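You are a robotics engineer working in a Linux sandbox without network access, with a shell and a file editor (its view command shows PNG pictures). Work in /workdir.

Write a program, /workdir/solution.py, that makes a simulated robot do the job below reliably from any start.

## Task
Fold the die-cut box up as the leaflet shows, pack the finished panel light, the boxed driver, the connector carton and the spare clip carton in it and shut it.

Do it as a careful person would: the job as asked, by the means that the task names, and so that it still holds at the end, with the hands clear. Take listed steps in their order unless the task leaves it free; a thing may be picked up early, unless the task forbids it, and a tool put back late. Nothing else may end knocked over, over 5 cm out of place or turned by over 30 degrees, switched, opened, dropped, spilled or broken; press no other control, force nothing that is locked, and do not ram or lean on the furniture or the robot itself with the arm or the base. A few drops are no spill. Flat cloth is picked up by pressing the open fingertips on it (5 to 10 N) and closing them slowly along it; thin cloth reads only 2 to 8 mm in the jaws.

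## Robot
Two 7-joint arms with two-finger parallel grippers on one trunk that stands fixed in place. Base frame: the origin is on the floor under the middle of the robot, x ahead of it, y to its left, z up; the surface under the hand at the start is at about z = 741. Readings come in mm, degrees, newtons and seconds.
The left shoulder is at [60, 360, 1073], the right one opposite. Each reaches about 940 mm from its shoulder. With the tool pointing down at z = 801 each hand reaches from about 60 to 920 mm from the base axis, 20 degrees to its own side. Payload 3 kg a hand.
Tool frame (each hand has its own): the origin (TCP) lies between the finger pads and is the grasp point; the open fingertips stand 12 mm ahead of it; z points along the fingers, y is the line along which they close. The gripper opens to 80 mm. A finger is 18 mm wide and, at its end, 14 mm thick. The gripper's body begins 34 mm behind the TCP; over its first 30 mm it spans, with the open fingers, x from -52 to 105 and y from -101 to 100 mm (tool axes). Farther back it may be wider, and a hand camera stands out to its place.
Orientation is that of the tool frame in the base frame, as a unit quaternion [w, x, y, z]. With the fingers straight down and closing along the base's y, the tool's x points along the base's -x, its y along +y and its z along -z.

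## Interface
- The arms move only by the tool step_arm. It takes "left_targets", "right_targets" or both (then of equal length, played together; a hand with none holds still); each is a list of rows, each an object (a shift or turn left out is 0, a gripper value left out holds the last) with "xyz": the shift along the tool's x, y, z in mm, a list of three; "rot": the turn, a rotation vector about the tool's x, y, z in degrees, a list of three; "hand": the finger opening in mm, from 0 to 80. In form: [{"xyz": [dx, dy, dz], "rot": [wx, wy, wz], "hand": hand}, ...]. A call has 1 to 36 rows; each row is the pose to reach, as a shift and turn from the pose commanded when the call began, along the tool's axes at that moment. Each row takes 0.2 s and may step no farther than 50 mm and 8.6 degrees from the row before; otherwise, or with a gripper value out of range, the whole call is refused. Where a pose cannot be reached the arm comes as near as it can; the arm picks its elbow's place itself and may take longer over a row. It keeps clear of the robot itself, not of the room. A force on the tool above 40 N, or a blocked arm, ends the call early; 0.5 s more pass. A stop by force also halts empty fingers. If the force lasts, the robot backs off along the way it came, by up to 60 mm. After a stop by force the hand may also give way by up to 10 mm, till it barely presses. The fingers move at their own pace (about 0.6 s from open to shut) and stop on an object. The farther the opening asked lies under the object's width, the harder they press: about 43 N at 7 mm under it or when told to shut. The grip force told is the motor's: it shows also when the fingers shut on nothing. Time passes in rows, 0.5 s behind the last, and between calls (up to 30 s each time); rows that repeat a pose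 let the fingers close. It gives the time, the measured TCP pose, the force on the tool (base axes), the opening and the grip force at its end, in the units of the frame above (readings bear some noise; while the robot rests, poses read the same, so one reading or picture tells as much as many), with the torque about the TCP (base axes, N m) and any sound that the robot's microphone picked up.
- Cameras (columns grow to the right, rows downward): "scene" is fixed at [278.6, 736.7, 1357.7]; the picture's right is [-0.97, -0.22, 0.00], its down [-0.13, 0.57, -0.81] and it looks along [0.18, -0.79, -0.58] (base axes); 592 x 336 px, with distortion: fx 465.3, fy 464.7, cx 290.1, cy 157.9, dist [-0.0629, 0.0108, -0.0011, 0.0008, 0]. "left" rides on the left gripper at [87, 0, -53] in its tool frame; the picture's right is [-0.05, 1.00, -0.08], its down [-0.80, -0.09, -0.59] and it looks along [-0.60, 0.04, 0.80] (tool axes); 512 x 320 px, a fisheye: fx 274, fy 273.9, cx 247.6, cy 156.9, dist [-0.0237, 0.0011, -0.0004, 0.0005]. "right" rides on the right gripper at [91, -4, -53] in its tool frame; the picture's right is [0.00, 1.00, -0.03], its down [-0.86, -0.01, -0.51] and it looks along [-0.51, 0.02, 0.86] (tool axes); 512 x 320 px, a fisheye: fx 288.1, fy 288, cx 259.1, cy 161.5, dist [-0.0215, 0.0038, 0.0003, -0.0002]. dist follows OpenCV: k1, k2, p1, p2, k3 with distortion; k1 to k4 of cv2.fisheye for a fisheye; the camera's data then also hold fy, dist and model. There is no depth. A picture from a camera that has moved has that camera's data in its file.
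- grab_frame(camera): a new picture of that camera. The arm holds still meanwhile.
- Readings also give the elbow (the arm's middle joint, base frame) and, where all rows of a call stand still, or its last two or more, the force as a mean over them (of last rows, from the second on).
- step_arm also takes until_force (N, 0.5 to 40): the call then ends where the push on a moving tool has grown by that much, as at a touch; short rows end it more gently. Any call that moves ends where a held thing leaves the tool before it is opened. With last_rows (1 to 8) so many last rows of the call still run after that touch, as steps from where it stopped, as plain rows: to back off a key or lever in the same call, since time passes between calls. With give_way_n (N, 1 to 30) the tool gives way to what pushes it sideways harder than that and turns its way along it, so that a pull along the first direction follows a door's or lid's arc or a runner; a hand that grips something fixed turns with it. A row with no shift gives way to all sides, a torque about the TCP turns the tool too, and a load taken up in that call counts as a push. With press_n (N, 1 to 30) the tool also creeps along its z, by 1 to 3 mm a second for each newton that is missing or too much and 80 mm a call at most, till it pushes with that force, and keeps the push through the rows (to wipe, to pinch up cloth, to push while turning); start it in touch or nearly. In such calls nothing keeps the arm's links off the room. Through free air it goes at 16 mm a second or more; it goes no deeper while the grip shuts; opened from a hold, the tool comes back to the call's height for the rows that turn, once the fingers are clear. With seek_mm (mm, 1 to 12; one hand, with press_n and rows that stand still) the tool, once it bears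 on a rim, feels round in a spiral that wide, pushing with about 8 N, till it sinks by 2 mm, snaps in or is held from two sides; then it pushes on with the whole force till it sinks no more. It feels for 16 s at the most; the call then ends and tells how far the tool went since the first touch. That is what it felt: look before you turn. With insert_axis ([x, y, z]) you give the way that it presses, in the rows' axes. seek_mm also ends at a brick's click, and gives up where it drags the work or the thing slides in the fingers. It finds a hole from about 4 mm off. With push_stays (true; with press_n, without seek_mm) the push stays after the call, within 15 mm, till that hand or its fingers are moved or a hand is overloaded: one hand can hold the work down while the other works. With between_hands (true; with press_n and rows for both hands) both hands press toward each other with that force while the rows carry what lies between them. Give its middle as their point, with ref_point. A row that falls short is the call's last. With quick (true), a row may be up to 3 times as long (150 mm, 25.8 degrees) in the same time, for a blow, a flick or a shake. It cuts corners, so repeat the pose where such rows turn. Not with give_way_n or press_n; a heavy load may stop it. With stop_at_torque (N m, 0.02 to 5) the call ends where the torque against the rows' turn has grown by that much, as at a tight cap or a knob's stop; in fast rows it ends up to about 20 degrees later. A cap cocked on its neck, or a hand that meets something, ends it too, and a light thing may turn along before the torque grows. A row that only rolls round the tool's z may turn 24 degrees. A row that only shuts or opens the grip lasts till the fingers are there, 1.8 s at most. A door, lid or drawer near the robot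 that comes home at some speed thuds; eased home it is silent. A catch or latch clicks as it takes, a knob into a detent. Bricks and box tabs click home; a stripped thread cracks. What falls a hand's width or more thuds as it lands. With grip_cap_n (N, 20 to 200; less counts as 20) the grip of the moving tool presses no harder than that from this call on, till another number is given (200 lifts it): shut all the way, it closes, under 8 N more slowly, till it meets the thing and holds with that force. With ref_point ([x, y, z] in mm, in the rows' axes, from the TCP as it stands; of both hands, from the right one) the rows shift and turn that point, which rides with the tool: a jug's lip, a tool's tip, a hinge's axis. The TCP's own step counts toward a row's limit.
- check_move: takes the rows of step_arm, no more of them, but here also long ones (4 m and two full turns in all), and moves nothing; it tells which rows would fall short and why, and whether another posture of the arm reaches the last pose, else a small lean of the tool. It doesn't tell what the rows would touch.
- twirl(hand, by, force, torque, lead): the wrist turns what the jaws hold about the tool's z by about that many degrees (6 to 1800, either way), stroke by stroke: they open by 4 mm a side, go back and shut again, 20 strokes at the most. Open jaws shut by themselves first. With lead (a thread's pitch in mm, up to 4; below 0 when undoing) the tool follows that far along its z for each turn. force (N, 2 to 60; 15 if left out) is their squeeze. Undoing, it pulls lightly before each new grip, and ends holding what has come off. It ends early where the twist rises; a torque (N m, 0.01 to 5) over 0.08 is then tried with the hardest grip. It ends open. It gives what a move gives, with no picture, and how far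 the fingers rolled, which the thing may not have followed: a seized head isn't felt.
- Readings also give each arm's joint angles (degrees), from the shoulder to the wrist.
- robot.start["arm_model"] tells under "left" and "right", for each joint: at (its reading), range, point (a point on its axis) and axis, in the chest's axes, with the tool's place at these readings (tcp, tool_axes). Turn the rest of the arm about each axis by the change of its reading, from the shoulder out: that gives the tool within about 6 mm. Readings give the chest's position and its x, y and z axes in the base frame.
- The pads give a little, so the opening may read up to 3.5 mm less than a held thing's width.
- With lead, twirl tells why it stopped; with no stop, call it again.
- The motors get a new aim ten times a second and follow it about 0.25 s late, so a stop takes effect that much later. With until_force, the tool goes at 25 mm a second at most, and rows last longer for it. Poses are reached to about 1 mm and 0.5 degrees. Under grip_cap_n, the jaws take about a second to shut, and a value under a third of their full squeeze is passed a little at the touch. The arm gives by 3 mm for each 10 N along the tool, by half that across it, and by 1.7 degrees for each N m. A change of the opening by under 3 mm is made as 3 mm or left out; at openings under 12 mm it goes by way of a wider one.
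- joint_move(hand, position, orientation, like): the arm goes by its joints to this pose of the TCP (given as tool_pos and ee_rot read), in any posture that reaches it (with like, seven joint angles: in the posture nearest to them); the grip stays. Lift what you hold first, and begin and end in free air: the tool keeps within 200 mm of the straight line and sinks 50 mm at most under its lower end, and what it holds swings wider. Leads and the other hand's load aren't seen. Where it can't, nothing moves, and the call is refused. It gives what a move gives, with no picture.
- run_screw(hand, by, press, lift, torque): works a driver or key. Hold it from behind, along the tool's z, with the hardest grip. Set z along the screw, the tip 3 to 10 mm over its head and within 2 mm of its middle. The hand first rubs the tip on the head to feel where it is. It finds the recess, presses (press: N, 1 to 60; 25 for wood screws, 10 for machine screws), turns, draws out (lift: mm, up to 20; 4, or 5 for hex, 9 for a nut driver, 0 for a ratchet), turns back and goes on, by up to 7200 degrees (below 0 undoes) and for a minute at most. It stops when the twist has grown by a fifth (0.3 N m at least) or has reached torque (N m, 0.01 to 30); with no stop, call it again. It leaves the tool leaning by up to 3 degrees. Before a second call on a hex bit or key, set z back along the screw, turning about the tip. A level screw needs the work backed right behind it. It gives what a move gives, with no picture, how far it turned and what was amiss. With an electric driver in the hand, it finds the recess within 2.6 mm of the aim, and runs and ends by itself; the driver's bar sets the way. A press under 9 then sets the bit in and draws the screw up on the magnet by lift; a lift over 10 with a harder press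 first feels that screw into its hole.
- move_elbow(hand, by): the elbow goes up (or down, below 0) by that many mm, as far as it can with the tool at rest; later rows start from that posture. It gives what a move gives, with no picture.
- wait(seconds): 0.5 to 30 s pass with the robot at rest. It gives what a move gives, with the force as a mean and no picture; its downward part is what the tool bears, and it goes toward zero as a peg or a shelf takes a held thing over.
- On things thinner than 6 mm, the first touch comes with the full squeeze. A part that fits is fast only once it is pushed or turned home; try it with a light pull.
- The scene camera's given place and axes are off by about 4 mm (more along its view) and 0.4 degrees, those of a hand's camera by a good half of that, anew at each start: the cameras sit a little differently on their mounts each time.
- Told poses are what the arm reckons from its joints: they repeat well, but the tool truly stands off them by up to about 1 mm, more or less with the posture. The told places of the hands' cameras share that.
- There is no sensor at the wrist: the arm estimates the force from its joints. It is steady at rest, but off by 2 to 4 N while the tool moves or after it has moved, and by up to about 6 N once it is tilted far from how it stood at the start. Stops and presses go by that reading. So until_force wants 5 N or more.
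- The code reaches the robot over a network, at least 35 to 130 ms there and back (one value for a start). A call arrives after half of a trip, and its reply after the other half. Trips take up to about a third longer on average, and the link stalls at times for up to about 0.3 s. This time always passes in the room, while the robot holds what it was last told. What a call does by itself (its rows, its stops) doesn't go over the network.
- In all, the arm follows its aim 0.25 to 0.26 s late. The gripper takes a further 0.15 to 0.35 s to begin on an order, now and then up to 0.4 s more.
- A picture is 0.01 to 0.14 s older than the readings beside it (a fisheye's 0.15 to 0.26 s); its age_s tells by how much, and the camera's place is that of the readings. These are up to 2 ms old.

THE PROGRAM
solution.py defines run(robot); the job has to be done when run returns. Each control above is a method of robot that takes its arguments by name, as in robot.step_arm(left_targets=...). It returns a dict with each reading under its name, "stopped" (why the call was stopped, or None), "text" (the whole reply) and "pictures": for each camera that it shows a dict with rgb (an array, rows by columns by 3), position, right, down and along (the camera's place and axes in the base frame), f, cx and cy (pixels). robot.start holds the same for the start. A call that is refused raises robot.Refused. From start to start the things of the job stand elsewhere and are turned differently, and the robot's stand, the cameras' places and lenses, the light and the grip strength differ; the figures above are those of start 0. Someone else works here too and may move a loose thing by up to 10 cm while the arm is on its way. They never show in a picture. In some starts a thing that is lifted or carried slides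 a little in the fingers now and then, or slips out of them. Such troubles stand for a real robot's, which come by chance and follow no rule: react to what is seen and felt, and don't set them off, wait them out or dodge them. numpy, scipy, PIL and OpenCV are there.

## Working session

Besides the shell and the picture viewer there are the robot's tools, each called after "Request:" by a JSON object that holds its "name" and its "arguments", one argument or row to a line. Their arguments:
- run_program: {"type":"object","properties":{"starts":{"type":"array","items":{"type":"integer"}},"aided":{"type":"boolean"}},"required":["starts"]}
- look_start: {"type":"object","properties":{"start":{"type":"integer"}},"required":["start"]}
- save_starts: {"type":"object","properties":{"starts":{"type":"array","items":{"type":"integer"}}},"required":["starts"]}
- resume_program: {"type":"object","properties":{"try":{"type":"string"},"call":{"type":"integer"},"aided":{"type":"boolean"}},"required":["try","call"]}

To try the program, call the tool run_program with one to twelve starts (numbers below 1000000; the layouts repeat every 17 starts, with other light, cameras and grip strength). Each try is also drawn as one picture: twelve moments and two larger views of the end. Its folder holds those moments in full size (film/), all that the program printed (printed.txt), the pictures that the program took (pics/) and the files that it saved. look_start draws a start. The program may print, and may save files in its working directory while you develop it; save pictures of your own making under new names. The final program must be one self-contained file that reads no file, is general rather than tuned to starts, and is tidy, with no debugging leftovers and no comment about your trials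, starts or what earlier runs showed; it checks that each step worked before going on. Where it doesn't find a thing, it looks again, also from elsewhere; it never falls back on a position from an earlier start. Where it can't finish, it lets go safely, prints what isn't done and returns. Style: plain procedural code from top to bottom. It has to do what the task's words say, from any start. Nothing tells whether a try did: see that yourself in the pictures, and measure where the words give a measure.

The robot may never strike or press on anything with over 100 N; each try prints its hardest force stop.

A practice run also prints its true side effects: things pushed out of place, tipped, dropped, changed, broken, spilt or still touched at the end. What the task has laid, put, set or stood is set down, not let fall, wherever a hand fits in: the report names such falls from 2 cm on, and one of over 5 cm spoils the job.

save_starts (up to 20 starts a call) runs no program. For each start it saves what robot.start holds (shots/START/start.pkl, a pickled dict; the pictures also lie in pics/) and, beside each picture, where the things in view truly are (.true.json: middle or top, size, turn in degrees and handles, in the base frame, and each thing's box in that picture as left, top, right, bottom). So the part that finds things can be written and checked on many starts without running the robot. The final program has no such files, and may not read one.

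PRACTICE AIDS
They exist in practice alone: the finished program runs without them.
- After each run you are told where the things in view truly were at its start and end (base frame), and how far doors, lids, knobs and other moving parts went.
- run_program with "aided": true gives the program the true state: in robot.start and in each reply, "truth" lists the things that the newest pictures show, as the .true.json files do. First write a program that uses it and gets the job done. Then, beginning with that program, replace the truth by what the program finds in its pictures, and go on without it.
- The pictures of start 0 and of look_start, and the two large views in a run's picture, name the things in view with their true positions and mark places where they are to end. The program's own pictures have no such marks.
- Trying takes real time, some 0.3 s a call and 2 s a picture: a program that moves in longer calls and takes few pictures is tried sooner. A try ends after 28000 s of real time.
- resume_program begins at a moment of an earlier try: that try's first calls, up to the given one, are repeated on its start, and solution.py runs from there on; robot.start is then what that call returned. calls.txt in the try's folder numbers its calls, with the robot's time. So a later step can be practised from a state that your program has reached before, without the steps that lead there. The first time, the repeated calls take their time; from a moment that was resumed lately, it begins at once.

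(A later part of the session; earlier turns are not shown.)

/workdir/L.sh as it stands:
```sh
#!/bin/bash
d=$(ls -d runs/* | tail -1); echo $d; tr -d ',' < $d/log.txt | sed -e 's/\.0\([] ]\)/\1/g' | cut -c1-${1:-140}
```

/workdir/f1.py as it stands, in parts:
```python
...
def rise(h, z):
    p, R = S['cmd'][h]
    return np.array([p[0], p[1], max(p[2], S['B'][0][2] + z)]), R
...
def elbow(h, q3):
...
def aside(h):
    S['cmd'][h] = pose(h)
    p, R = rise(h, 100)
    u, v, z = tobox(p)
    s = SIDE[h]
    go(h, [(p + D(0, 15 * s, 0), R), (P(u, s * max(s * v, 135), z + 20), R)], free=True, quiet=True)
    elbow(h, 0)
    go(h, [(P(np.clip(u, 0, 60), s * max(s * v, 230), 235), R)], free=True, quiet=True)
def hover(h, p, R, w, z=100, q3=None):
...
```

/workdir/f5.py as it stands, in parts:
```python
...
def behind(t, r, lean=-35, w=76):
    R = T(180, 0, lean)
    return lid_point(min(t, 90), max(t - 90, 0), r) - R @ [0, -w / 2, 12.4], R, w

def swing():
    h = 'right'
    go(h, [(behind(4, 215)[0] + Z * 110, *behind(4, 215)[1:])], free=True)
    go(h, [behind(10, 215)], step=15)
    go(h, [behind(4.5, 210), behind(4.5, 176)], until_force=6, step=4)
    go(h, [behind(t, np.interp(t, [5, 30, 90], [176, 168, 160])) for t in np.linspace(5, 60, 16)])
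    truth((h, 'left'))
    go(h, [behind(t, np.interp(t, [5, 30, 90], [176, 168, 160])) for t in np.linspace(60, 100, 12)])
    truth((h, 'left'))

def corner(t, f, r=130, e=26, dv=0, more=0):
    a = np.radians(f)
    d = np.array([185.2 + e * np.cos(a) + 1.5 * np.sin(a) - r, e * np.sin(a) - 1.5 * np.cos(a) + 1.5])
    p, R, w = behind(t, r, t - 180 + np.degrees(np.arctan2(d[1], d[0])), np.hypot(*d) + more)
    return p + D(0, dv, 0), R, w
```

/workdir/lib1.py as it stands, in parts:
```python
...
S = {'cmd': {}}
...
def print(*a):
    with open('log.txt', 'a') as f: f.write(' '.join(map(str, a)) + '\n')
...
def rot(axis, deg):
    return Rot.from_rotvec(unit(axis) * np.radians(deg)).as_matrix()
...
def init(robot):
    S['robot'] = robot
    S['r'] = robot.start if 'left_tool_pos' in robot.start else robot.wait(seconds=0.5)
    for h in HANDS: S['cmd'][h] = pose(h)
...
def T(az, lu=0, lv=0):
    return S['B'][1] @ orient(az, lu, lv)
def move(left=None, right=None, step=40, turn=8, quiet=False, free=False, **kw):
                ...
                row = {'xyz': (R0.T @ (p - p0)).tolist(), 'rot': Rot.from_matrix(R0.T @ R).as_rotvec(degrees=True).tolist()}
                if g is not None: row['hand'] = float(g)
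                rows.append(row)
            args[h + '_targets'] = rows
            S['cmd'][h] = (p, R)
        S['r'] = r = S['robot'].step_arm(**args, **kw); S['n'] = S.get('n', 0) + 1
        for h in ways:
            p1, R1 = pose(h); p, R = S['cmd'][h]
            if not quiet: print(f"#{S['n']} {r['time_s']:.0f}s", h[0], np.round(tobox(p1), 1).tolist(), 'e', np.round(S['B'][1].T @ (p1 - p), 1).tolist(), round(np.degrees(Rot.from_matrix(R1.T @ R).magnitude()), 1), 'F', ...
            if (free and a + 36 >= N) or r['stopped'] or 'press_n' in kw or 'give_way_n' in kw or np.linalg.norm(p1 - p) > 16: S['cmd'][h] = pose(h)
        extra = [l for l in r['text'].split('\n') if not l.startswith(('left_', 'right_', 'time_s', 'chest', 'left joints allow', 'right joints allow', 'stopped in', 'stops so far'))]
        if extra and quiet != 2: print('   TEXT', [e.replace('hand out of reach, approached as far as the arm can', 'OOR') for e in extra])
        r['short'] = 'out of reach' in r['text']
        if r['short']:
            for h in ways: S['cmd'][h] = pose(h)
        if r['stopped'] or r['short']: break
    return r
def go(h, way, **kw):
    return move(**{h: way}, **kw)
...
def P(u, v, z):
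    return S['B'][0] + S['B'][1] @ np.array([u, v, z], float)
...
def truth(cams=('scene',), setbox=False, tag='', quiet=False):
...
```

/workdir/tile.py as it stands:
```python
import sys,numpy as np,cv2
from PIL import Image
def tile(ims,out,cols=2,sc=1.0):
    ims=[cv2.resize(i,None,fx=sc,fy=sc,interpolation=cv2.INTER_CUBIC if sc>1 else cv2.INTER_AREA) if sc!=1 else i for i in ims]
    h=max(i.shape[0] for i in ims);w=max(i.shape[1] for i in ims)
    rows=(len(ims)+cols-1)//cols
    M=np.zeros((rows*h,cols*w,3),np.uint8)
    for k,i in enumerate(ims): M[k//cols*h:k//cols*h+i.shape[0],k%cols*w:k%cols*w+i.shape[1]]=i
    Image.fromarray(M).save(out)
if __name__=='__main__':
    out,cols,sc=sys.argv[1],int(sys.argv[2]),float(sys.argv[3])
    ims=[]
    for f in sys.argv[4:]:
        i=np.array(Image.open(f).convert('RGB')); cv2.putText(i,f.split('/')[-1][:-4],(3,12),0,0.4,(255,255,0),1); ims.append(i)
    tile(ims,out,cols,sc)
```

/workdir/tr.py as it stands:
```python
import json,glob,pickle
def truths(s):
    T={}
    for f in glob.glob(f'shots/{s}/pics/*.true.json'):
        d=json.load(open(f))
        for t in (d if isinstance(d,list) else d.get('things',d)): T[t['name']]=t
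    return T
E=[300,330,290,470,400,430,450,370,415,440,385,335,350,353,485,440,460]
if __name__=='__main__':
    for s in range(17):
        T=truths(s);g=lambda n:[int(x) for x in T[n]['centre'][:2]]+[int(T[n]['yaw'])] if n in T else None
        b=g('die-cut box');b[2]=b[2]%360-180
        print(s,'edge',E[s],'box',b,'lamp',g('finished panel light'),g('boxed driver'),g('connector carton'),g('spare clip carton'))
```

View /workdir/v/a.png

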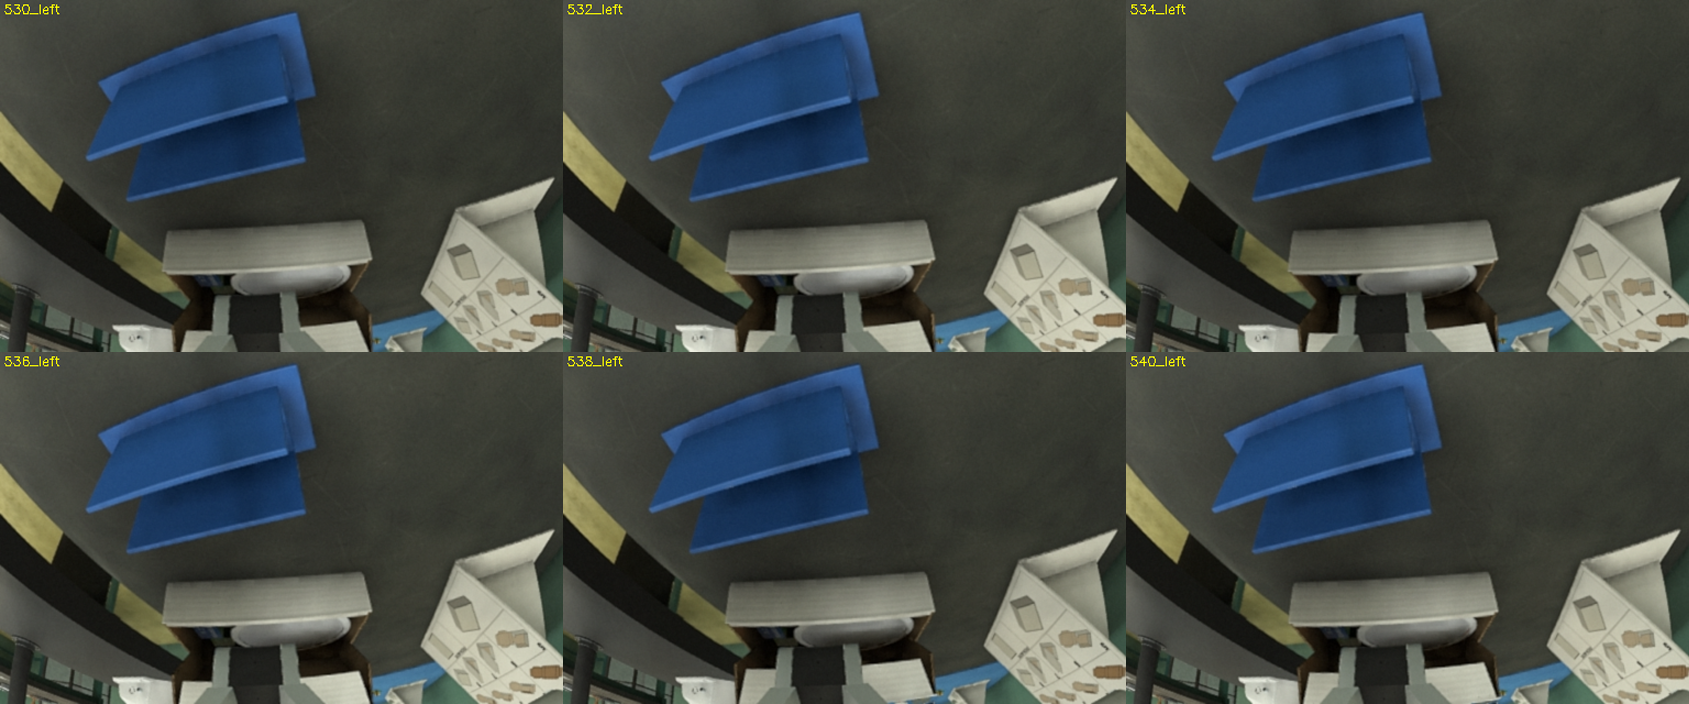

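```bash
cd /workdir && cat kin.py opt.py; python - <<'EOF'
import pickle
s=pickle.load(open('/workdir/shots/12/start.pkl','rb'))
print(s['arm_model'])
print([k for k in s])
EOF
```

```text
import numpy as np
from scipy.spatial.transform import Rotation as Rot
A=[0,0,0,82.5,-82.5,0,88];Dd=[333,0,316,0,384,0,0];AL=np.radians([0,-90,90,90,-90,90,90])
LO=np.array([-164,-99,-164,6,-164,-33,-209.]);HI=np.array([164,99,164,174,164,179,119.])
def std(h,r):
    s=-1 if h=='left' else 1
    return np.radians([s*r[0],r[1],s*r[2],-r[3],s*r[4],180-r[5],s*(r[6]+45)])
def frames(h,r):
    q=std(h,r);T=np.eye(4);T[:3,3]=[60,360 if h=='left' else -360,740];F=[]
    for a,d,al,t in zip(A,Dd,AL,q):
        c,s,ca,sa=np.cos(t),np.sin(t),np.cos(al),np.sin(al)
        T=T@np.array([[c,-s,0,a],[s*ca,c*ca,-sa,-d*sa],[s*sa,c*sa,ca,d*ca],[0,0,0,1]]);F.append(T)
    t=np.radians(180+(45 if h=='left' else -45));c,s=np.cos(t),np.sin(t)
    F.append(T@np.array([[c,-s,0,0],[s,c,0,0],[0,0,1,207],[0,0,0,1]]))
    return F
SG={'left':np.array([-1,1,-1,-1,-1,-1,-1]),'right':np.array([1,1,1,-1,1,-1,1])}
def ik(h,p,R,q0=None,q3=0,it=60):
    if q0 is None:
        az=np.degrees(np.arctan2(p[1]-(360 if h=='left' else -360),p[0]-60));s=SG[h][0]
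        yaw=np.degrees(np.arctan2(-R[0,1],R[1,1])) if abs(R[2,1])<abs(R[2,0]) else np.degrees(np.arctan2(-R[1,0],-R[0,0]))
        q0=np.array([s*az,30,0,110,0,40,(s*(az-yaw)+225)%360-225.])
    q=np.array(q0,float)
    if q3 is not None:q[2]=q3
    for i in range(it):
        F=frames(h,q);T=F[-1]
        e=np.r_[p-T[:3,3],300*Rot.from_matrix(R@T[:3,:3].T).as_rotvec()]
        if np.linalg.norm(e)<0.2:break
        J=np.array([np.r_[np.cross(f[:3,2],T[:3,3]-f[:3,3]),300*f[:3,2]] for f in F[:7]]).T*SG[h]
        if q3 is not None:J[:,2]=0
        dq=np.degrees(J.T@np.linalg.solve(J@J.T+200*np.eye(6),e))
        q=np.clip(q+dq*min(1,15/np.abs(dq).max()),LO,HI);q[3]=max(q[3],28)
    return q,np.linalg.norm(e)
def seg(a,b,r,n=5): return [np.r_[np.array(a)+(np.array(b)-np.array(a))*t,r] for t in np.linspace(0,1,n)]
SPH={2:seg([0,0,-220],[0,0,-70],62),3:seg([0,0,-60],[0,0,60],62),4:seg([0,0,-310],[0,0,-210],60)+seg([0,80,-200],[0,80,-60],32,6)+seg([0,60,0],[0,85,0],48,2)+seg([0,25,-180],[0,55,-130],42,2),
 5:seg([0,0,-70],[0,0,10],50)+seg([40,0,0],[88,0,0],48,2),6:seg([0,0,-45],[0,0,80],46,6),
 7:seg([0,-75,-80],[0,75,-80],32,8)+seg([0,-82,-54],[0,82,-54],22,10)+seg([30,0,-120],[60,0,-120],32,2)+seg([87,0,-53],[87,0,-53],21,1)+seg([35,0,-85],[75,0,-60],8,4)}
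SPH[7]=[s for s in SPH[7] if s[2]!=-120]
SPH[7]+=seg([-36,0,-75],[-36,0,-75],20,1)
def spheres(h,q,w=80):
    F=frames(h,q);o=[];L=[]
    for k,s in SPH.items():
        s=np.array(s+([x for g in (-1,1) for x in seg([0,g*(w/2+14),-28],[0,g*(w/2+7),3],11,3)]+seg([0,35*SG[h][0]*-1,-125],[0,60*SG[h][0]*-1,-125],32,2) if k==7 else []))
        if h=='left' and k==4:s[:,1]*=-1
        if h=='left' and k==5:s[:,2]*=-1
        o.append(np.c_[s[:,:3]@F[k][:3,:3].T+F[k][:3,3],s[:,3]]);L+=[k+1]*len(s)
    return np.vstack(o),L
def clearance(qL,qR,wl=80,wr=80):
    a,la=spheres('left',qL,wl);b,lb=spheres('right',qR,wr)
    d=np.linalg.norm(a[:,None,:3]-b[None,:,:3],axis=2)-a[:,None,3]-b[None,:,3]
    i,j=np.unravel_index(d.argmin(),d.shape)
    return round(d.min()),la[i],lb[j]
Z=np.array([0,0,1.])
def unit(v):
    v=np.asarray(v,float);return v/np.linalg.norm(v)
def rot(axis,deg): return Rot.from_rotvec(unit(axis)*np.radians(deg)).as_matrix()
def tool(cam,lean=(0,0)):
    """cam: azimuth of tool x (deg); lean: degrees that the wrist leans toward +u,+v"""
    R=rot(Z,cam)@np.diag([1.,-1,-1]);a=np.hypot(*lean)
    return rot([-lean[1],lean[0],0],a)@R if a else R
def pair(c,L,R):
    c=np.array([c[0],c[1],741.])
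    qL,eL=ik('left',c+L[0],tool(*L[1:]));qR,eR=ik('right',c+R[0],tool(*R[1:]))
    return clearance(qL,qR),round(eL),round(eR),qL.round().astype(int).tolist(),qR.round().astype(int).tolist()
def show(name,L,R,cs=((500,50),(500,-140),(590,50),(590,-140))):
    o=[pair(c,L,R) for c in cs]
    print(name.ljust(14),' | '.join(f"{x[0][0]:4d}({x[0][1]}{x[0][2]}) e{x[1]},{x[2]} q4 {x[3][3]},{x[4][3]}" for x in o),'q7',o[0][3][6],o[0][4][6])
def pair2(c,L,R,q3=(0,0)):
    Q=rot(Z,c[2]);o=np.array([c[0],c[1],741.])
    qL,eL=ik('left',o+Q@np.array(L[0],float),Q@tool(*L[1:3]),q3=q3[0]);qR,eR=ik('right',o+Q@np.array(R[0],float),Q@tool(*R[1:3]),q3=q3[1])
    return clearance(qL,qR,L[3] if len(L)>3 else 0,R[3] if len(R)>3 else 0),round(eL),round(eR),qL.round().astype(int).tolist(),qR.round().astype(int).tolist()
CS=[(470,30),(490,-100),(580,30),(570,-110)]
def show2(name,L,R,yaw=10,q3=(0,0),cs=CS):
    o=[pair2((*c,yaw),L,R,q3) for c in cs]
    print(name.ljust(14),' | '.join(f"{x[0][0]:4d}({x[0][1]}{x[0][2]}) e{x[1]},{x[2]} q4 {x[3][3]},{x[4][3]}" for x in o),'q7',o[0][3][6],o[0][4][6])
from kin import *
import sys
rng=np.random.default_rng(0)
def line(a,b,n=14): return np.linspace(a,b,n)
def handpts(p,R,w):
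    """boxes of the hand in tool axes: lo,hi"""
    return [((-30,-101,-100),(30,101,-34)),((-54,-20,-95),(0,20,-52)),((66,-24,-76),(106,24,-32)),((25,-15,-90),(70,15,-52))]
def envclear(p,R,pts):
    d=1e9
    for lo,hi in handpts(p,R,0):
        c=np.array([[x,y,z] for x in(lo[0],hi[0]) for y in (lo[1],hi[1]) for z in (lo[2],hi[2])])@R.T+p
        d=min(d,c[:,2].min()-3)
        if len(pts):
            q=(pts-p)@R;e=np.maximum(np.array(lo)-q,q-np.array(hi))
            d=min(d,(np.linalg.norm(np.maximum(e,0),axis=1)+np.minimum(e.max(1),0)).min())
    return d
def arm(h,c,yaw,spec,q3):
    Q=rot(Z,yaw);o=np.array([c[0],c[1],741.])
    q,e=ik(h,o+Q@np.array(spec[0],float),Q@tool(*spec[1:3]),q3=q3,it=25)
    return spheres(h,q,spec[3] if len(spec)>3 else 0)[0],e
def score(sc,x):
    hh,H,q3h,Ps,q3p,pts,cs=sc(x);ph='left' if hh=='right' else 'right'
    env=min(envclear(np.array(s[0],float),tool(*s[1:3]),pts) for s in [H]+Ps)
    m=1e9
    for c in cs:
        a,e=arm(hh,c,-9,H,q3h)
        for s in Ps:
            b,f=arm(ph,c,-9,s,q3p)
            m=min(m,(np.linalg.norm(a[:,None,:3]-b[None,:,:3],axis=2)-a[:,None,3]-b[None,:,3]).min()-5*max(e,f))
    return m-4*max(0,9-env),env
def search(sc,x0,lo,hi,n=400):
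    x=np.array(x0,float);lo=np.array(lo,float);hi=np.array(hi,float);b=score(sc,x);print('from',np.round(b))
    for i in range(n):
        y=np.clip(x+(hi-lo)*rng.normal(size=len(x))*0.12*(rng.random(len(x))<0.5),lo,hi).round();s=score(sc,y)
        if s[0]>b[0]:x,b=y,s
    print(np.round(b),x.tolist(),flush=True)
C1=[(480,20),(490,-100),(610,10),(565,-150)];C2=[(565,35),(480,80),(610,110)]
tray=np.vstack([line((s*120,-95,55),(s*120,99,55)) for s in(-1,1)]+[line((s*120,-96,53),(s*60,-96,53),6) for s in(-1,1)]+[line((-120,95,56),(120,95,56))])
def flap(s,hinge,wd,v0,pts,cs):
    def sc(x):
        u,dv,az,lu,lv,q3h,q3p,l1,l2,az2,v=x
        k=wd/53.3;v=v0+v
        Ps=[((s*(hinge+wd-30),v,14),180+90*s,(4*s,0),60),((s*(hinge+wd*.8-30),v,14+25*k),180+90*s,(4*s,0),60),((s*(hinge+wd*.5-30),v,14+38*k),180+90*s,(4*s,-s*l1*.6),60),((s*(hinge+wd*.15-20),v,14+40*k),180+90*s,(4*s,-s*l1),40),
            ((s*(hinge-24*k),v-12*s,36 if wd>50 else 24),270+90*s+az2,(0,-s*l2),0)]
        return 'left' if s>0 else 'right',((-s*u,v+s*dv,17),az,(-s*lu,s*lv)),q3h,Ps,q3p,pts,cs
    return sc
if __name__=='__main__':
  for name,s,sc in (('near side',-1,flap(-1,119.5,53.3,10,np.zeros((0,3)),C1)),('far side',1,flap(1,119.5,53.3,-10,line((-115,-154,53),(-115,154,53),25),C1)),('near wing',-1,flap(-1,115,42.5,-255,tray,C2)),('far wing',1,flap(1,115,42.5,-265,np.vstack([tray,line((-110,-190,42),(-110,-315,42))]),C2))):
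    if name.split()[1] not in sys.argv: continue
    print(name);az=335 if s<0 else 180
    search(sc,[45,35,az,13,12,30 if s<0 else 5,5 if s<0 else 30,14,14,0,0],[30,0,az-70,0,0,-10,-10,0,0,-30,-25],[52,36,az+70,25,25,40,40,18,18,30,25])
{'left': {'at': [28.3, -2.67, 5.63, 131.99, 0.37, 50.7, 33.72], 'range': [[-164.0, 164.0], [-99.0, 99.0], [-164.0, 164.0], [6.0, 174.0], [-164.0, 164.0], [-33.0, 179.0], [-209.0, 119.0]], 'point': [[60.0, 360.0, 0.0], [60.0, 360.0, 0.0], [47.0, 367.0, 315.7], [115.4, 321.0, 319.5], [405.7, 126.7, 139.9], [405.7, 126.7, 139.9], [478.9, 77.9, 32.9]], 'axis': [[0.0, 0.0, -1.0], [0.4741, 0.8805, 0.0], [0.0411, -0.0221, -0.9989], [0.558, 0.8298, 0.0046], [-0.6435, 0.4292, 0.6338], [0.5547, 0.8321, -0.0004], [0.0006, 0.0001, 1.0]], 'slides': [False, False, False, False, False, False, False], 'tcp': [478.8, 77.9, -67.1], 'tool_axes': [[-1.0, -0.0005, 0.0006], [-0.0005, 1.0, -0.0001], [-0.0006, -0.0001, -1.0]]}, 'right': {'at': [5.85, -23.46, 7.16, 143.12, 3.29, 60.16, 10.81], 'range': [[-164.0, 164.0], [-99.0, 99.0], [-164.0, 164.0], [6.0, 174.0], [-164.0, 164.0], [-33.0, 179.0], [-209.0, 119.0]], 'point': [[60.0, -360.0, 0.0], [60.0, -360.0, 0.0], [-65.1, -372.8, 289.9], [8.5, -354.9, 322.5], [375.2, -280.2, 203.2], [375.2, -280.2, 203.2], [461.7, -263.7, 96.3]], 'axis': [[0.0, 0.0, 1.0], [-0.1019, 0.9948, 0.0], [-0.396, -0.0406, 0.9173], [-0.2149, 0.9754, -0.0496], [0.8526, 0.1626, -0.4967], [-0.1872, 0.9823, 0.0001], [0.001, 0.0003, -1.0]], 'slides': [False, False, False, False, False, False, False], 'tcp': [461.8, -263.7, -3.7], 'tool_axes': [[-1.0, 0.0003, -0.001], [0.0003, 1.0, 0.0003], [0.001, 0.0003, -1.0]]}}
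['stopped', 'text', 'time_s', 'left_tool_pos', 'left_ee_rot', 'left_ft_force', 'left_torque', 'left_grip_width', 'left_grasp_force', 'left_joint angles', 'left_elbow', 'right_tool_pos', 'right_ee_rot', 'right_ft_force', 'right_torque', 'right_grip_width', 'right_grasp_force', 'right_joint angles', 'right_elbow', 'chest position', 'chest axes', 'pictures', 'arm_model']
```

```bash
cd /workdir && python - <<'EOF'
s=open('lib1.py').read()
s=s.replace("""round(r[h + '_grasp_force']), 'o',""","""round(r[h + '_grasp_force']), 'q', [round(k) for k in r[h + '_joint angles']], 'o',""")
open('lib1.py','w').write(s)
s=open('f5.py').read()
s=s.replace("""    go(h, [behind(10, 215)], step=15)""","""    elbow(h, 0)
    go(h, [behind(10, 215)], step=15)""")
s=s.replace("""np.linspace(5, 60, 16)])
    truth((h, 'left'))""","""np.linspace(5, 60, 16)])""")
open('f5.py','w').write(s)
EOF
cat > m.py <<'EOF'

def run(robot):
    init(robot)
    S['B'] = (np.array([500, 69, 731.0]), rot(Z, -10.3))
    S['n'] = 0
    p, R = S['cmd']['left']
    go('left', [(p, R, 26)] * 4 + [(p + Z * 70, R, 26), (P(0, 170, 160), T(90, 0, 20), 0), (P(0, 330, 170), T(90, 0, 40), 0)], free=True)
    swing()
    go('right', [behind(102, 150, -45), corner(105, 90, more=12)], step=8)
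    for t0, t in ((105, 130), (130, 150), (150, 163), (163, 169)):
        r = go('right', [corner(k, np.interp(k, [105, 130], [95, 106]), dv=np.interp(k, [105, 160], [0, 10])) for k in np.linspace(t0, t, 8)], until_force=12)
        truth(('left',))
        if r['stopped']: return
    for t0, t in ((169, 175), (175, 181)):
        r = go('right', [behind(k, 140, -10, 76) for k in np.linspace(t0, t, 8)], until_force=12, step=4)
        truth(('left',))
    go('right', [S['cmd']['right']] * 10, press_n=12)
    truth(('left',))
    go('right', [rise('right', 130)], step=5)
    truth(('left',))
EOF
cat lib1.py f1.py f2.py f3.py f4.py f5.py m.py > solution.py
```

```text
(no output)
```

Request:
{"name": "resume_program", "arguments": {
  "try": "063_start12",
  "call": 437,
  "aided": true
}}

```text
start 12: the program ran to its end; ended at 824 s after 26 calls; force stops 0; side effects: none; picture: runs/066_start12/film.png
truly, at the start (base frame, mm): die-cut box middle [546.0, 13.0, 733.0], turned 170.0 degrees; finished panel light middle [522.0, 382.0, 820.0], turned 4.0 degrees; die-cut box inside top [545.0, 11.0, 734.0], turned 170.0 degrees; boxed driver middle [453.0, -428.0, 742.0], turned -17.0 degrees; connector carton middle [631.0, -510.0, 741.0], turned -179.0 degrees; spare clip carton middle [709.0, -329.0, 741.0], turned -95.0 degrees; die-cut box right side middle [402.0, 37.0, 733.0], turned to 0.0 degrees (shut 90.0, open 0.0); die-cut box right front ear middle [423.0, 159.0, 733.0], turned to 0.0 degrees (shut 90.0, open 0.0); die-cut box front wall middle [567.0, 135.0, 733.0], turned to -0.0 degrees (shut 90.0, open 0.0); die-cut box wall top middle [572.0, 165.0, 733.0], turned to -0.0 degrees (shut 90.0, open 0.0); die-cut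 box inner wall middle [577.0, 194.0, 733.0], turned to -0.0 degrees (shut 90.0, open 0.0); die-cut box right back ear middle [381.0, -85.0, 733.0], turned to 0.0 degrees (shut 90.0, open 0.0); die-cut box back wall middle [525.0, -110.0, 733.0], turned to -0.0 degrees (shut 90.0, open 0.0); die-cut box lid middle [505.0, -227.0, 733.0], turned to 0.0 degrees (shut 90.0, open 0.0); die-cut box lid flap middle [486.0, -340.0, 733.0], turned to 0.0 degrees (shut 90.0, open 0.0); spring clip middle [450.0, 371.0, 819.0], turned to -0.0 degrees (shut 0.0, open 140.0)
truly, at the end (base frame, mm): die-cut box wall top middle [518.0, 170.0, 786.0], turned to 83.6 degrees (shut 90.0, open 0.0); die-cut box inner wall middle [518.0, 166.0, 761.0], turned to 95.6 degrees (shut 90.0, open 0.0); die-cut box lid flap middle [517.0, 161.0, 757.0], turned to 93.2 degrees (shut 90.0, open 0.0); die-cut box front wall middle [519.0, 173.0, 759.0], turned to 89.5 degrees (shut 90.0, open 0.0); die-cut box lid middle [501.0, 72.0, 783.0], turned to 91.5 degrees (shut 90.0, open 0.0); die-cut box right lid wing middle [388.0, 95.0, 762.0], turned to 88.1 degrees (shut 90.0, open 0.0); die-cut box right side middle [384.0, 97.0, 759.0], turned to 89.9 degrees (shut 90.0, open 0.0); die-cut box left side middle [620.0, 56.0, 759.0], turned to 89.5 degrees (shut 90.0, open 0.0); die-cut box back wall middle [485.0, -20.0, 759.0], turned to 90.4 degrees (shut 90.0, open 0.0); box leaflet middle [891.0, -66.0, 864.0], turned -84.0 degrees
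truly, parts that move: die-cut box right side turns from 90 (shut) to 0 (open) degrees: 0 at the start, 0 to 89.9 on the way, 89.9 at the end; die-cut box right front ear turns from 90 (shut) to 0 (open) degrees: 0 at the start, 0 to 89.6 on the way, 89.6 at the end; die-cut box front wall turns from 90 (shut) to 0 (open) degrees: -0 at the start, -0 to 89.5 on the way, 89.5 at the end; die-cut box wall top turns from 90 (shut) to 0 (open) degrees: -0 at the start, -0 to 83.6 on the way, 83.6 at the end; die-cut box inner wall turns from 90 (shut) to 0 (open) degrees: -0 at the start, -0 to 95.6 on the way, 95.6 at the end; die-cut box right back ear turns from 90 (shut) to 0 (open) degrees: 0 at the start, 0 to 90.1 on the way, 90 at the end; die-cut box back wall turns from 90 (shut) to 0 (open) degrees: -0 at the start, -0 to 90.5 on the way, 90.4 at the end; die-cut box lid turns from 90 (shut) to 0 (open) degrees: 0 at the start, -2.6 to 91.6 on the way, 91.5 at the end
```

```bash
cd /workdir && ./L.sh 200; python tile.py v/a.png 3 1.1 $(ls runs/066_start12/pics/*.png | tail -6)
```

```text
runs/066_start12
#1 784s l [1.5 328.9 170.4] e [1.5 -1.1 0.4] 0.3 F [1 -1 0] w 0 21 q [-13 17 -2 124 40 65 -141] o [0 1 0] 
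#2 785s r [-0.5 -341.8 160.9] e [-0.5 -0.9 0.2] 0.3 F [0 -2 0] w 75.9 0 q [81 -37 -88 164 -6 16 8] o [1 -1 0] 
elbow right -88.4 -31.5
#4 790s r [-0.5 -337.6 78.7] e [-0.5 0 0.2] 0.5 F [1 -3 3] w 75.9 0 q [38 13 -29 152 87 39 -61] o [1 -2 0] 
#5 793s r [-0.4 -302.2 50.5] e [-0.4 -0.3 0.6] 0.4 F [0 -5 1] w 75.9 0 q [39 20 -24 148 96 39 -64] o [1 -2 0] 
#6 797s r [0.7 -183.4 220.9] e [0.7 -0.1 0.3] 0.4 F [0 -4 0] w 75.9 1 q [46 -5 -17 148 64 28 -17] o [1 -2 0] 
#7 800s r [0.5 -47.4 244.7] e [0.5 -0.2 0.4] 0.4 F [0 -5 1] w 75.9 0 q [50 6 -10 132 62 25 -2] o [1 -2 -1] 
#9 TRUTH  BaWa=88 InWa=96 Li=10 LiFl=90 WaTo=84 lBaEa=90 lLiWi=86 lSi=89 rBaEa=90 rLiWi=86 rSi=90 [([502 75 733] 170 0)]
#10 802s r [0.3 -50.6 217.6] e [0.3 -0.4 0.7] 0.2 F [1 -5 2] w 75.9 0 q [46 9 -8 133 95 31 -35] o [1 -2 -1] 
#11 805s r [0.5 11.1 177.8] e [0.5 -0.1 0.9] 0.2 F [1 -3 3] w 55.8 1 q [64 22 -19 121 44 27 19] o [2 -2 0] 
#12 TRUTH  BaWa=90 FrWa=90 InWa=96 Li=38 LiFl=110 WaTo=84 lLiWi=86 lSi=89 rBaEa=90 rLiWi=86 rSi=90 [([502 76 733] 170 0)]
#13 808s r [1 49.9 135.3] e [1 -0.5 1.4] 0.2 F [-1 -4 2] w 55.8 1 q [71 36 -27 103 24 45 42] o [2 -2 -1] 
#14 TRUTH  BaWa=90 FrWa=90 InWa=96 Li=59 LiFl=106 WaTo=84 lBaEa=90 lLiWi=87 lSi=89 rLiWi=88 rSi=90 [([502 76 733] 170 0)]
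#15 811s r [0.5 66.5 102.2] e [0.5 0 1.7] 0.3 F [0 -1 2] w 55.4 0 q [72 48 -29 88 18 60 50] o [1 -2 -1] 
#16 TRUTH  BaWa=90 FrWa=90 InWa=96 Li=72 LiFl=102 WaTo=84 lLiWi=87 lSi=89 rBaEa=90 rLiWi=88 rSi=90 [([502 76 733] 170 0)]
#17 813s r [0.5 70.3 85.3] e [0.5 -0.1 1.2] 0.4 F [-1 0 3] w 55.4 1 q [71 54 -28 80 16 67 52] o [1 -1 -1] 
#18 TRUTH  BaWa=90 FrWa=90 InWa=96 Li=79 LiFl=102 WaTo=84 lLiWi=88 rBaEa=90 rLiWi=88 rSi=90 [([502 76 733] 170 0)]
#19 816s r [0.2 76.8 87.7] e [0.2 -0.3 0.7] 0.2 F [-1 -1 2] w 75.2 0 q [65 41 -18 102 32 33 36] o [1 -1 -2] 
#20 TRUTH  BaWa=90 FrWa=90 InWa=96 Li=85 LiFl=94 WaTo=84 lLiWi=88 rBaEa=90 rLiWi=88 rSi=90 [([502 76 733] 170 0)]
#21 818s r [0.5 77.5 74.2] e [0.5 -0.2 1.8] 0.2 F [-1 -2 2] w 75.2 0 q [64 43 -18 101 33 32 35] o [2 -1 -2] 
#22 TRUTH  BaWa=90 FrWa=90 InWa=96 Li=91 LiFl=93 WaTo=84 lLiWi=88 lSi=89 rBaEa=90 rLiWi=88 rSi=90 [([502 76 733] 170 0)]
#23 821s r [0.9 78.2 71.4] e [0.9 0.5 -1] 0.8 F [-1 -7 11] w 75.9 1 q [65 44 -18 101 32 33 36] o [2 -1 -2] 
#24 TRUTH  BaWa=90 FrWa=90 InWa=96 Li=92 LiFl=93 WaTo=84 lLiWi=88 lSi=90 rBaEa=90 rLiWi=88 rSi=90 [([502 76 733] 170 0)]
#25 824s r [0.7 78.3 125.1] e [-0.2 0.1 -4.9] 1 F [0 -3 0] w 75.6 0 q [66 37 -20 103 29 36 38] o [2 -1 -2] 
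#26 TRUTH  BaWa=90 FrWa=90 InWa=96 Li=92 LiFl=93 WaTo=84 lLiWi=88 lSi=90 rBaEa=90 rLiWi=88 rSi=90 [([502 76 733] 170 0)]
```

View /workdir/v/a.png

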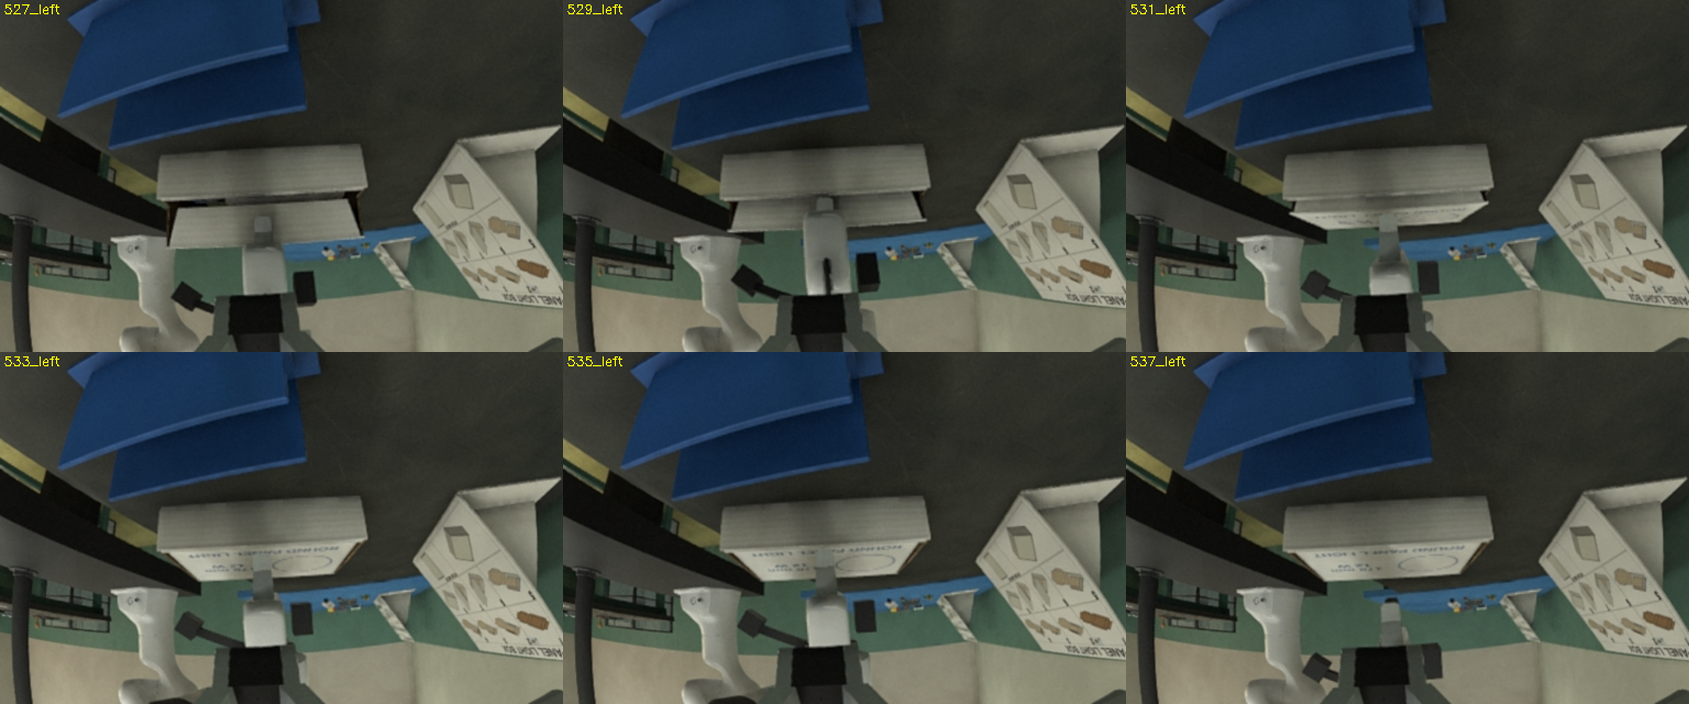

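```bash
cd /workdir
cp m.py m_close.py
cat > m.py <<'EOF'

def run(robot):
    init(robot)
    S['B'] = (np.array([502, 76, 731.0]), rot(Z, -10.3))
    S['n'] = 0
    go('right', [(P(60, -40, 230), T(180), 80)], free=True)
    robot.wait(seconds=30)
    truth(('right', 'scene'))
EOF
cat lib1.py f1.py f2.py f3.py f4.py f5.py m.py > solution.py
```

```text
(no output)
```

Request:
{"name": "resume_program", "arguments": {
  "try": "066_start12",
  "call": 463,
  "aided": true
}}

```text
start 12: the program ran to its end; ended at 856 s after 4 calls; force stops 0; side effects: none; picture: runs/067_start12/film.png
truly, at the start (base frame, mm): die-cut box middle [546.0, 13.0, 733.0], turned 170.0 degrees; finished panel light middle [522.0, 382.0, 820.0], turned 4.0 degrees; die-cut box inside top [545.0, 11.0, 734.0], turned 170.0 degrees; boxed driver middle [453.0, -428.0, 742.0], turned -17.0 degrees; connector carton middle [631.0, -510.0, 741.0], turned -179.0 degrees; spare clip carton middle [709.0, -329.0, 741.0], turned -95.0 degrees; die-cut box right side middle [402.0, 37.0, 733.0], turned to 0.0 degrees (shut 90.0, open 0.0); die-cut box right front ear middle [423.0, 159.0, 733.0], turned to 0.0 degrees (shut 90.0, open 0.0); die-cut box front wall middle [567.0, 135.0, 733.0], turned to -0.0 degrees (shut 90.0, open 0.0); die-cut box wall top middle [572.0, 165.0, 733.0], turned to -0.0 degrees (shut 90.0, open 0.0); die-cut box inner wall middle [577.0, 194.0, 733.0], turned to -0.0 degrees (shut 90.0, open 0.0); die-cut box right back ear middle [381.0, -85.0, 733.0], turned to 0.0 degrees (shut 90.0, open 0.0); die-cut box back wall middle [525.0, -110.0, 733.0], turned to -0.0 degrees (shut 90.0, open 0.0); die-cut box lid middle [505.0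, -227.0, 733.0], turned to 0.0 degrees (shut 90.0, open 0.0); die-cut box lid flap middle [486.0, -340.0, 733.0], turned to 0.0 degrees (shut 90.0, open 0.0); spring clip middle [450.0, 371.0, 819.0], turned to -0.0 degrees (shut 0.0, open 140.0)
truly, at the end (base frame, mm): die-cut box inside top [502.0, 75.0, 734.0], turned 170.0 degrees; die-cut box lid middle [501.0, 72.0, 783.0], turned to 91.5 degrees (shut 90.0, open 0.0); die-cut box left side middle [620.0, 56.0, 759.0], turned to 89.5 degrees (shut 90.0, open 0.0); die-cut box back wall middle [485.0, -20.0, 759.0], turned to 90.4 degrees (shut 90.0, open 0.0); die-cut box wall top middle [518.0, 170.0, 786.0], turned to 83.6 degrees (shut 90.0, open 0.0); die-cut box lid flap middle [517.0, 161.0, 757.0], turned to 93.2 degrees (shut 90.0, open 0.0); die-cut box inner wall middle [518.0, 166.0, 761.0], turned to 95.6 degrees (shut 90.0, open 0.0); die-cut box front wall middle [519.0, 173.0, 759.0], turned to 89.5 degrees (shut 90.0, open 0.0); die-cut box right lid wing middle [388.0, 95.0, 762.0], turned to 88.1 degrees (shut 90.0, open 0.0); die-cut box right side middle [384.0, 97.0, 759.0], turned to 89.9 degrees (shut 90.0, open 0.0); box leaflet middle [891.0, -66.0, 864.0], turned -84.0 degrees
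truly, parts that move: die-cut box right side turns from 90 (shut) to 0 (open) degrees: 0 at the start, 0 to 89.9 on the way, 89.9 at the end; die-cut box right front ear turns from 90 (shut) to 0 (open) degrees: 0 at the start, 0 to 89.6 on the way, 89.6 at the end; die-cut box front wall turns from 90 (shut) to 0 (open) degrees: -0 at the start, -0 to 89.5 on the way, 89.5 at the end; die-cut box wall top turns from 90 (shut) to 0 (open) degrees: -0 at the start, -0 to 83.6 on the way, 83.6 at the end; die-cut box inner wall turns from 90 (shut) to 0 (open) degrees: -0 at the start, -0 to 95.6 on the way, 95.6 at the end; die-cut box right back ear turns from 90 (shut) to 0 (open) degrees: 0 at the start, 0 to 90 on the way, 90 at the end; die-cut box back wall turns from 90 (shut) to 0 (open) degrees: -0 at the start, -0 to 90.5 on the way, 90.4 at the end; die-cut box lid turns from 90 (shut) to 0 (open) degrees: 0 at the start, -1.4 to 91.6 on the way, 91.5 at the end
```

```bash
cd /workdir && ./L.sh 200; python tile.py v/a.png 2 1.6 $(ls runs/067_start12/pics/*.png | tail -2)
```

```text
runs/067_start12
#1 825s r [59.7 -40.7 230.3] e [-0.3 -0.7 0.3] 0.3 F [0 -1 0] w 79.5 0 q [65 23 -30 108 14 53 39] o [2 -1 -2] 
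#3 TRUTH  BaWa=90 FrWa=90 InWa=96 Li=92 LiFl=93 WaTo=84 lLiWi=88 lSi=90 rBaEa=90 rLiWi=88 rSi=90 [([502 76 733] 170 0)]
```

View /workdir/v/a.png

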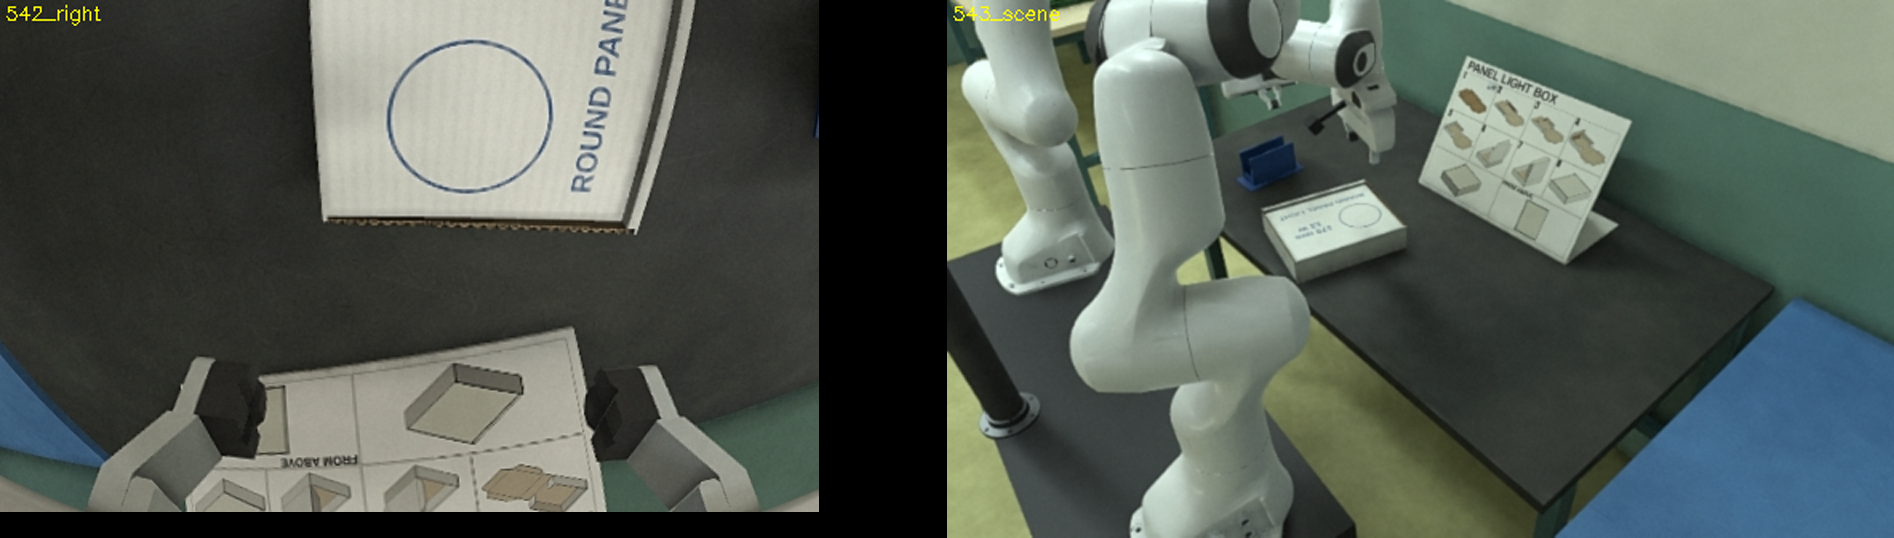

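```bash
cd /workdir && ls shots/3 shots/3/pics; python tr.py; cat cam.py; python tile.py v/a.png 4 0.8 $(for i in 0 1 2 3 4 5 6 7 8 9 10 11 13 14 15 16; do ls shots/$i/pics/*scene.png; done)
```

```text
shots/3:
pics
start.pkl

shots/3/pics:
000_left.json
000_left.png
000_left.true.json
000_right.json
000_right.png
000_right.true.json
000_scene.json
000_scene.png
000_scene.true.json
0 edge 300 box [552, 45, -14] lamp [522, 340, -4] [542, -375, 158] [326, -329, 51] [408, -363, -94]
1 edge 330 box [594, -31, -5] lamp [540, 247, -3] [390, -475, -179] [487, -505, 40] [768, -539, 174]
2 edge 290 box [450, 150, 3] lamp [509, 491, -4] [590, -259, 52] [410, -312, -133] [742, -240, 125]
3 edge 470 box [662, 85, -9] lamp [669, 366, 3] [934, -261, 78] [757, -503, -8] [749, -401, 81]
4 edge 400 box [590, -99, -29] lamp [666, 219, -6] [640, -439, -131] [473, -512, -135] [716, -553, 139]
5 edge 430 box [608, -6, -21] lamp [645, 289, -7] [607, -486, 68] [671, -496, -8] [459, -470, 168]
6 edge 450 box [651, 77, -38] lamp [642, 366, 2] [883, -453, -113] [514, -429, 28] [698, -463, 30]
7 edge 370 box [545, 85, 19] lamp [536, 384, 6] [865, -284, -160] [652, -403, -48] [490, -290, 127]
8 edge 415 box [607, 23, -11] lamp [624, 336, 0] [572, -496, -91] [840, -404, 8] [561, -387, 99]
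9 edge 440 box [674, 55, -4] lamp [609, 308, 6] [648, -501, -114] [635, -372, 168] [766, -399, 137]
10 edge 385 box [535, 10, 8] lamp [569, 374, 2] [778, -315, 7] [528, -412, 38] [664, -393, 48]
11 edge 335 box [569, 15, -38] lamp [577, 302, -6] [638, -348, -177] [360, -449, -175] [456, -406, -8]
12 edge 350 box [546, 13, -10] lamp [522, 382, 4] [453, -428, -17] [631, -510, -179] [709, -329, -95]
13 edge 353 box [561, 4, 2] lamp [555, 278, 2] [723, -574, -124] [515, -452, -122] [748, -425, -171]
14 edge 485 box [679, -60, -2] lamp [672, 352, 1] [908, -394, -175] [882, -334, 29] [660, -492, 32]
15 edge 440 box [572, -99, 1] lamp [630, 195, -3] [501, -583, -101] [890, -531, -8] [730, -548, 178]
16 edge 460 box [643, -86, -18] lamp [682, 248, -5] [741, -622, 58] [748, -483, 112] [567, -576, 108]
import numpy as np, cv2
def project(c, P):
    d = np.asarray(P, float) - c['position']
    x, y, z = d @ c['right'], d @ c['down'], d @ c['along']
    k = c['dist']
    if c['model'] == 'fisheye':
        r = np.hypot(x, y) + 1e-9; t = np.arctan2(r, z); t2 = t * t
        s = t * (1 + t2 * (k[0] + t2 * (k[1] + t2 * (k[2] + t2 * k[3])))) / r
        a, b = x * s, y * s
    else:
        x, y = x / z, y / z; r2 = x * x + y * y
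        s = 1 + r2 * (k[0] + r2 * (k[1] + r2 * k[4]))
        a = x * s + 2 * k[2] * x * y + k[3] * (r2 + 2 * x * x); b = y * s + k[2] * (r2 + 2 * y * y) + 2 * k[3] * x * y
    return np.stack([c['cx'] + c['f'] * a, c['cy'] + c['fy'] * b], -1)
```

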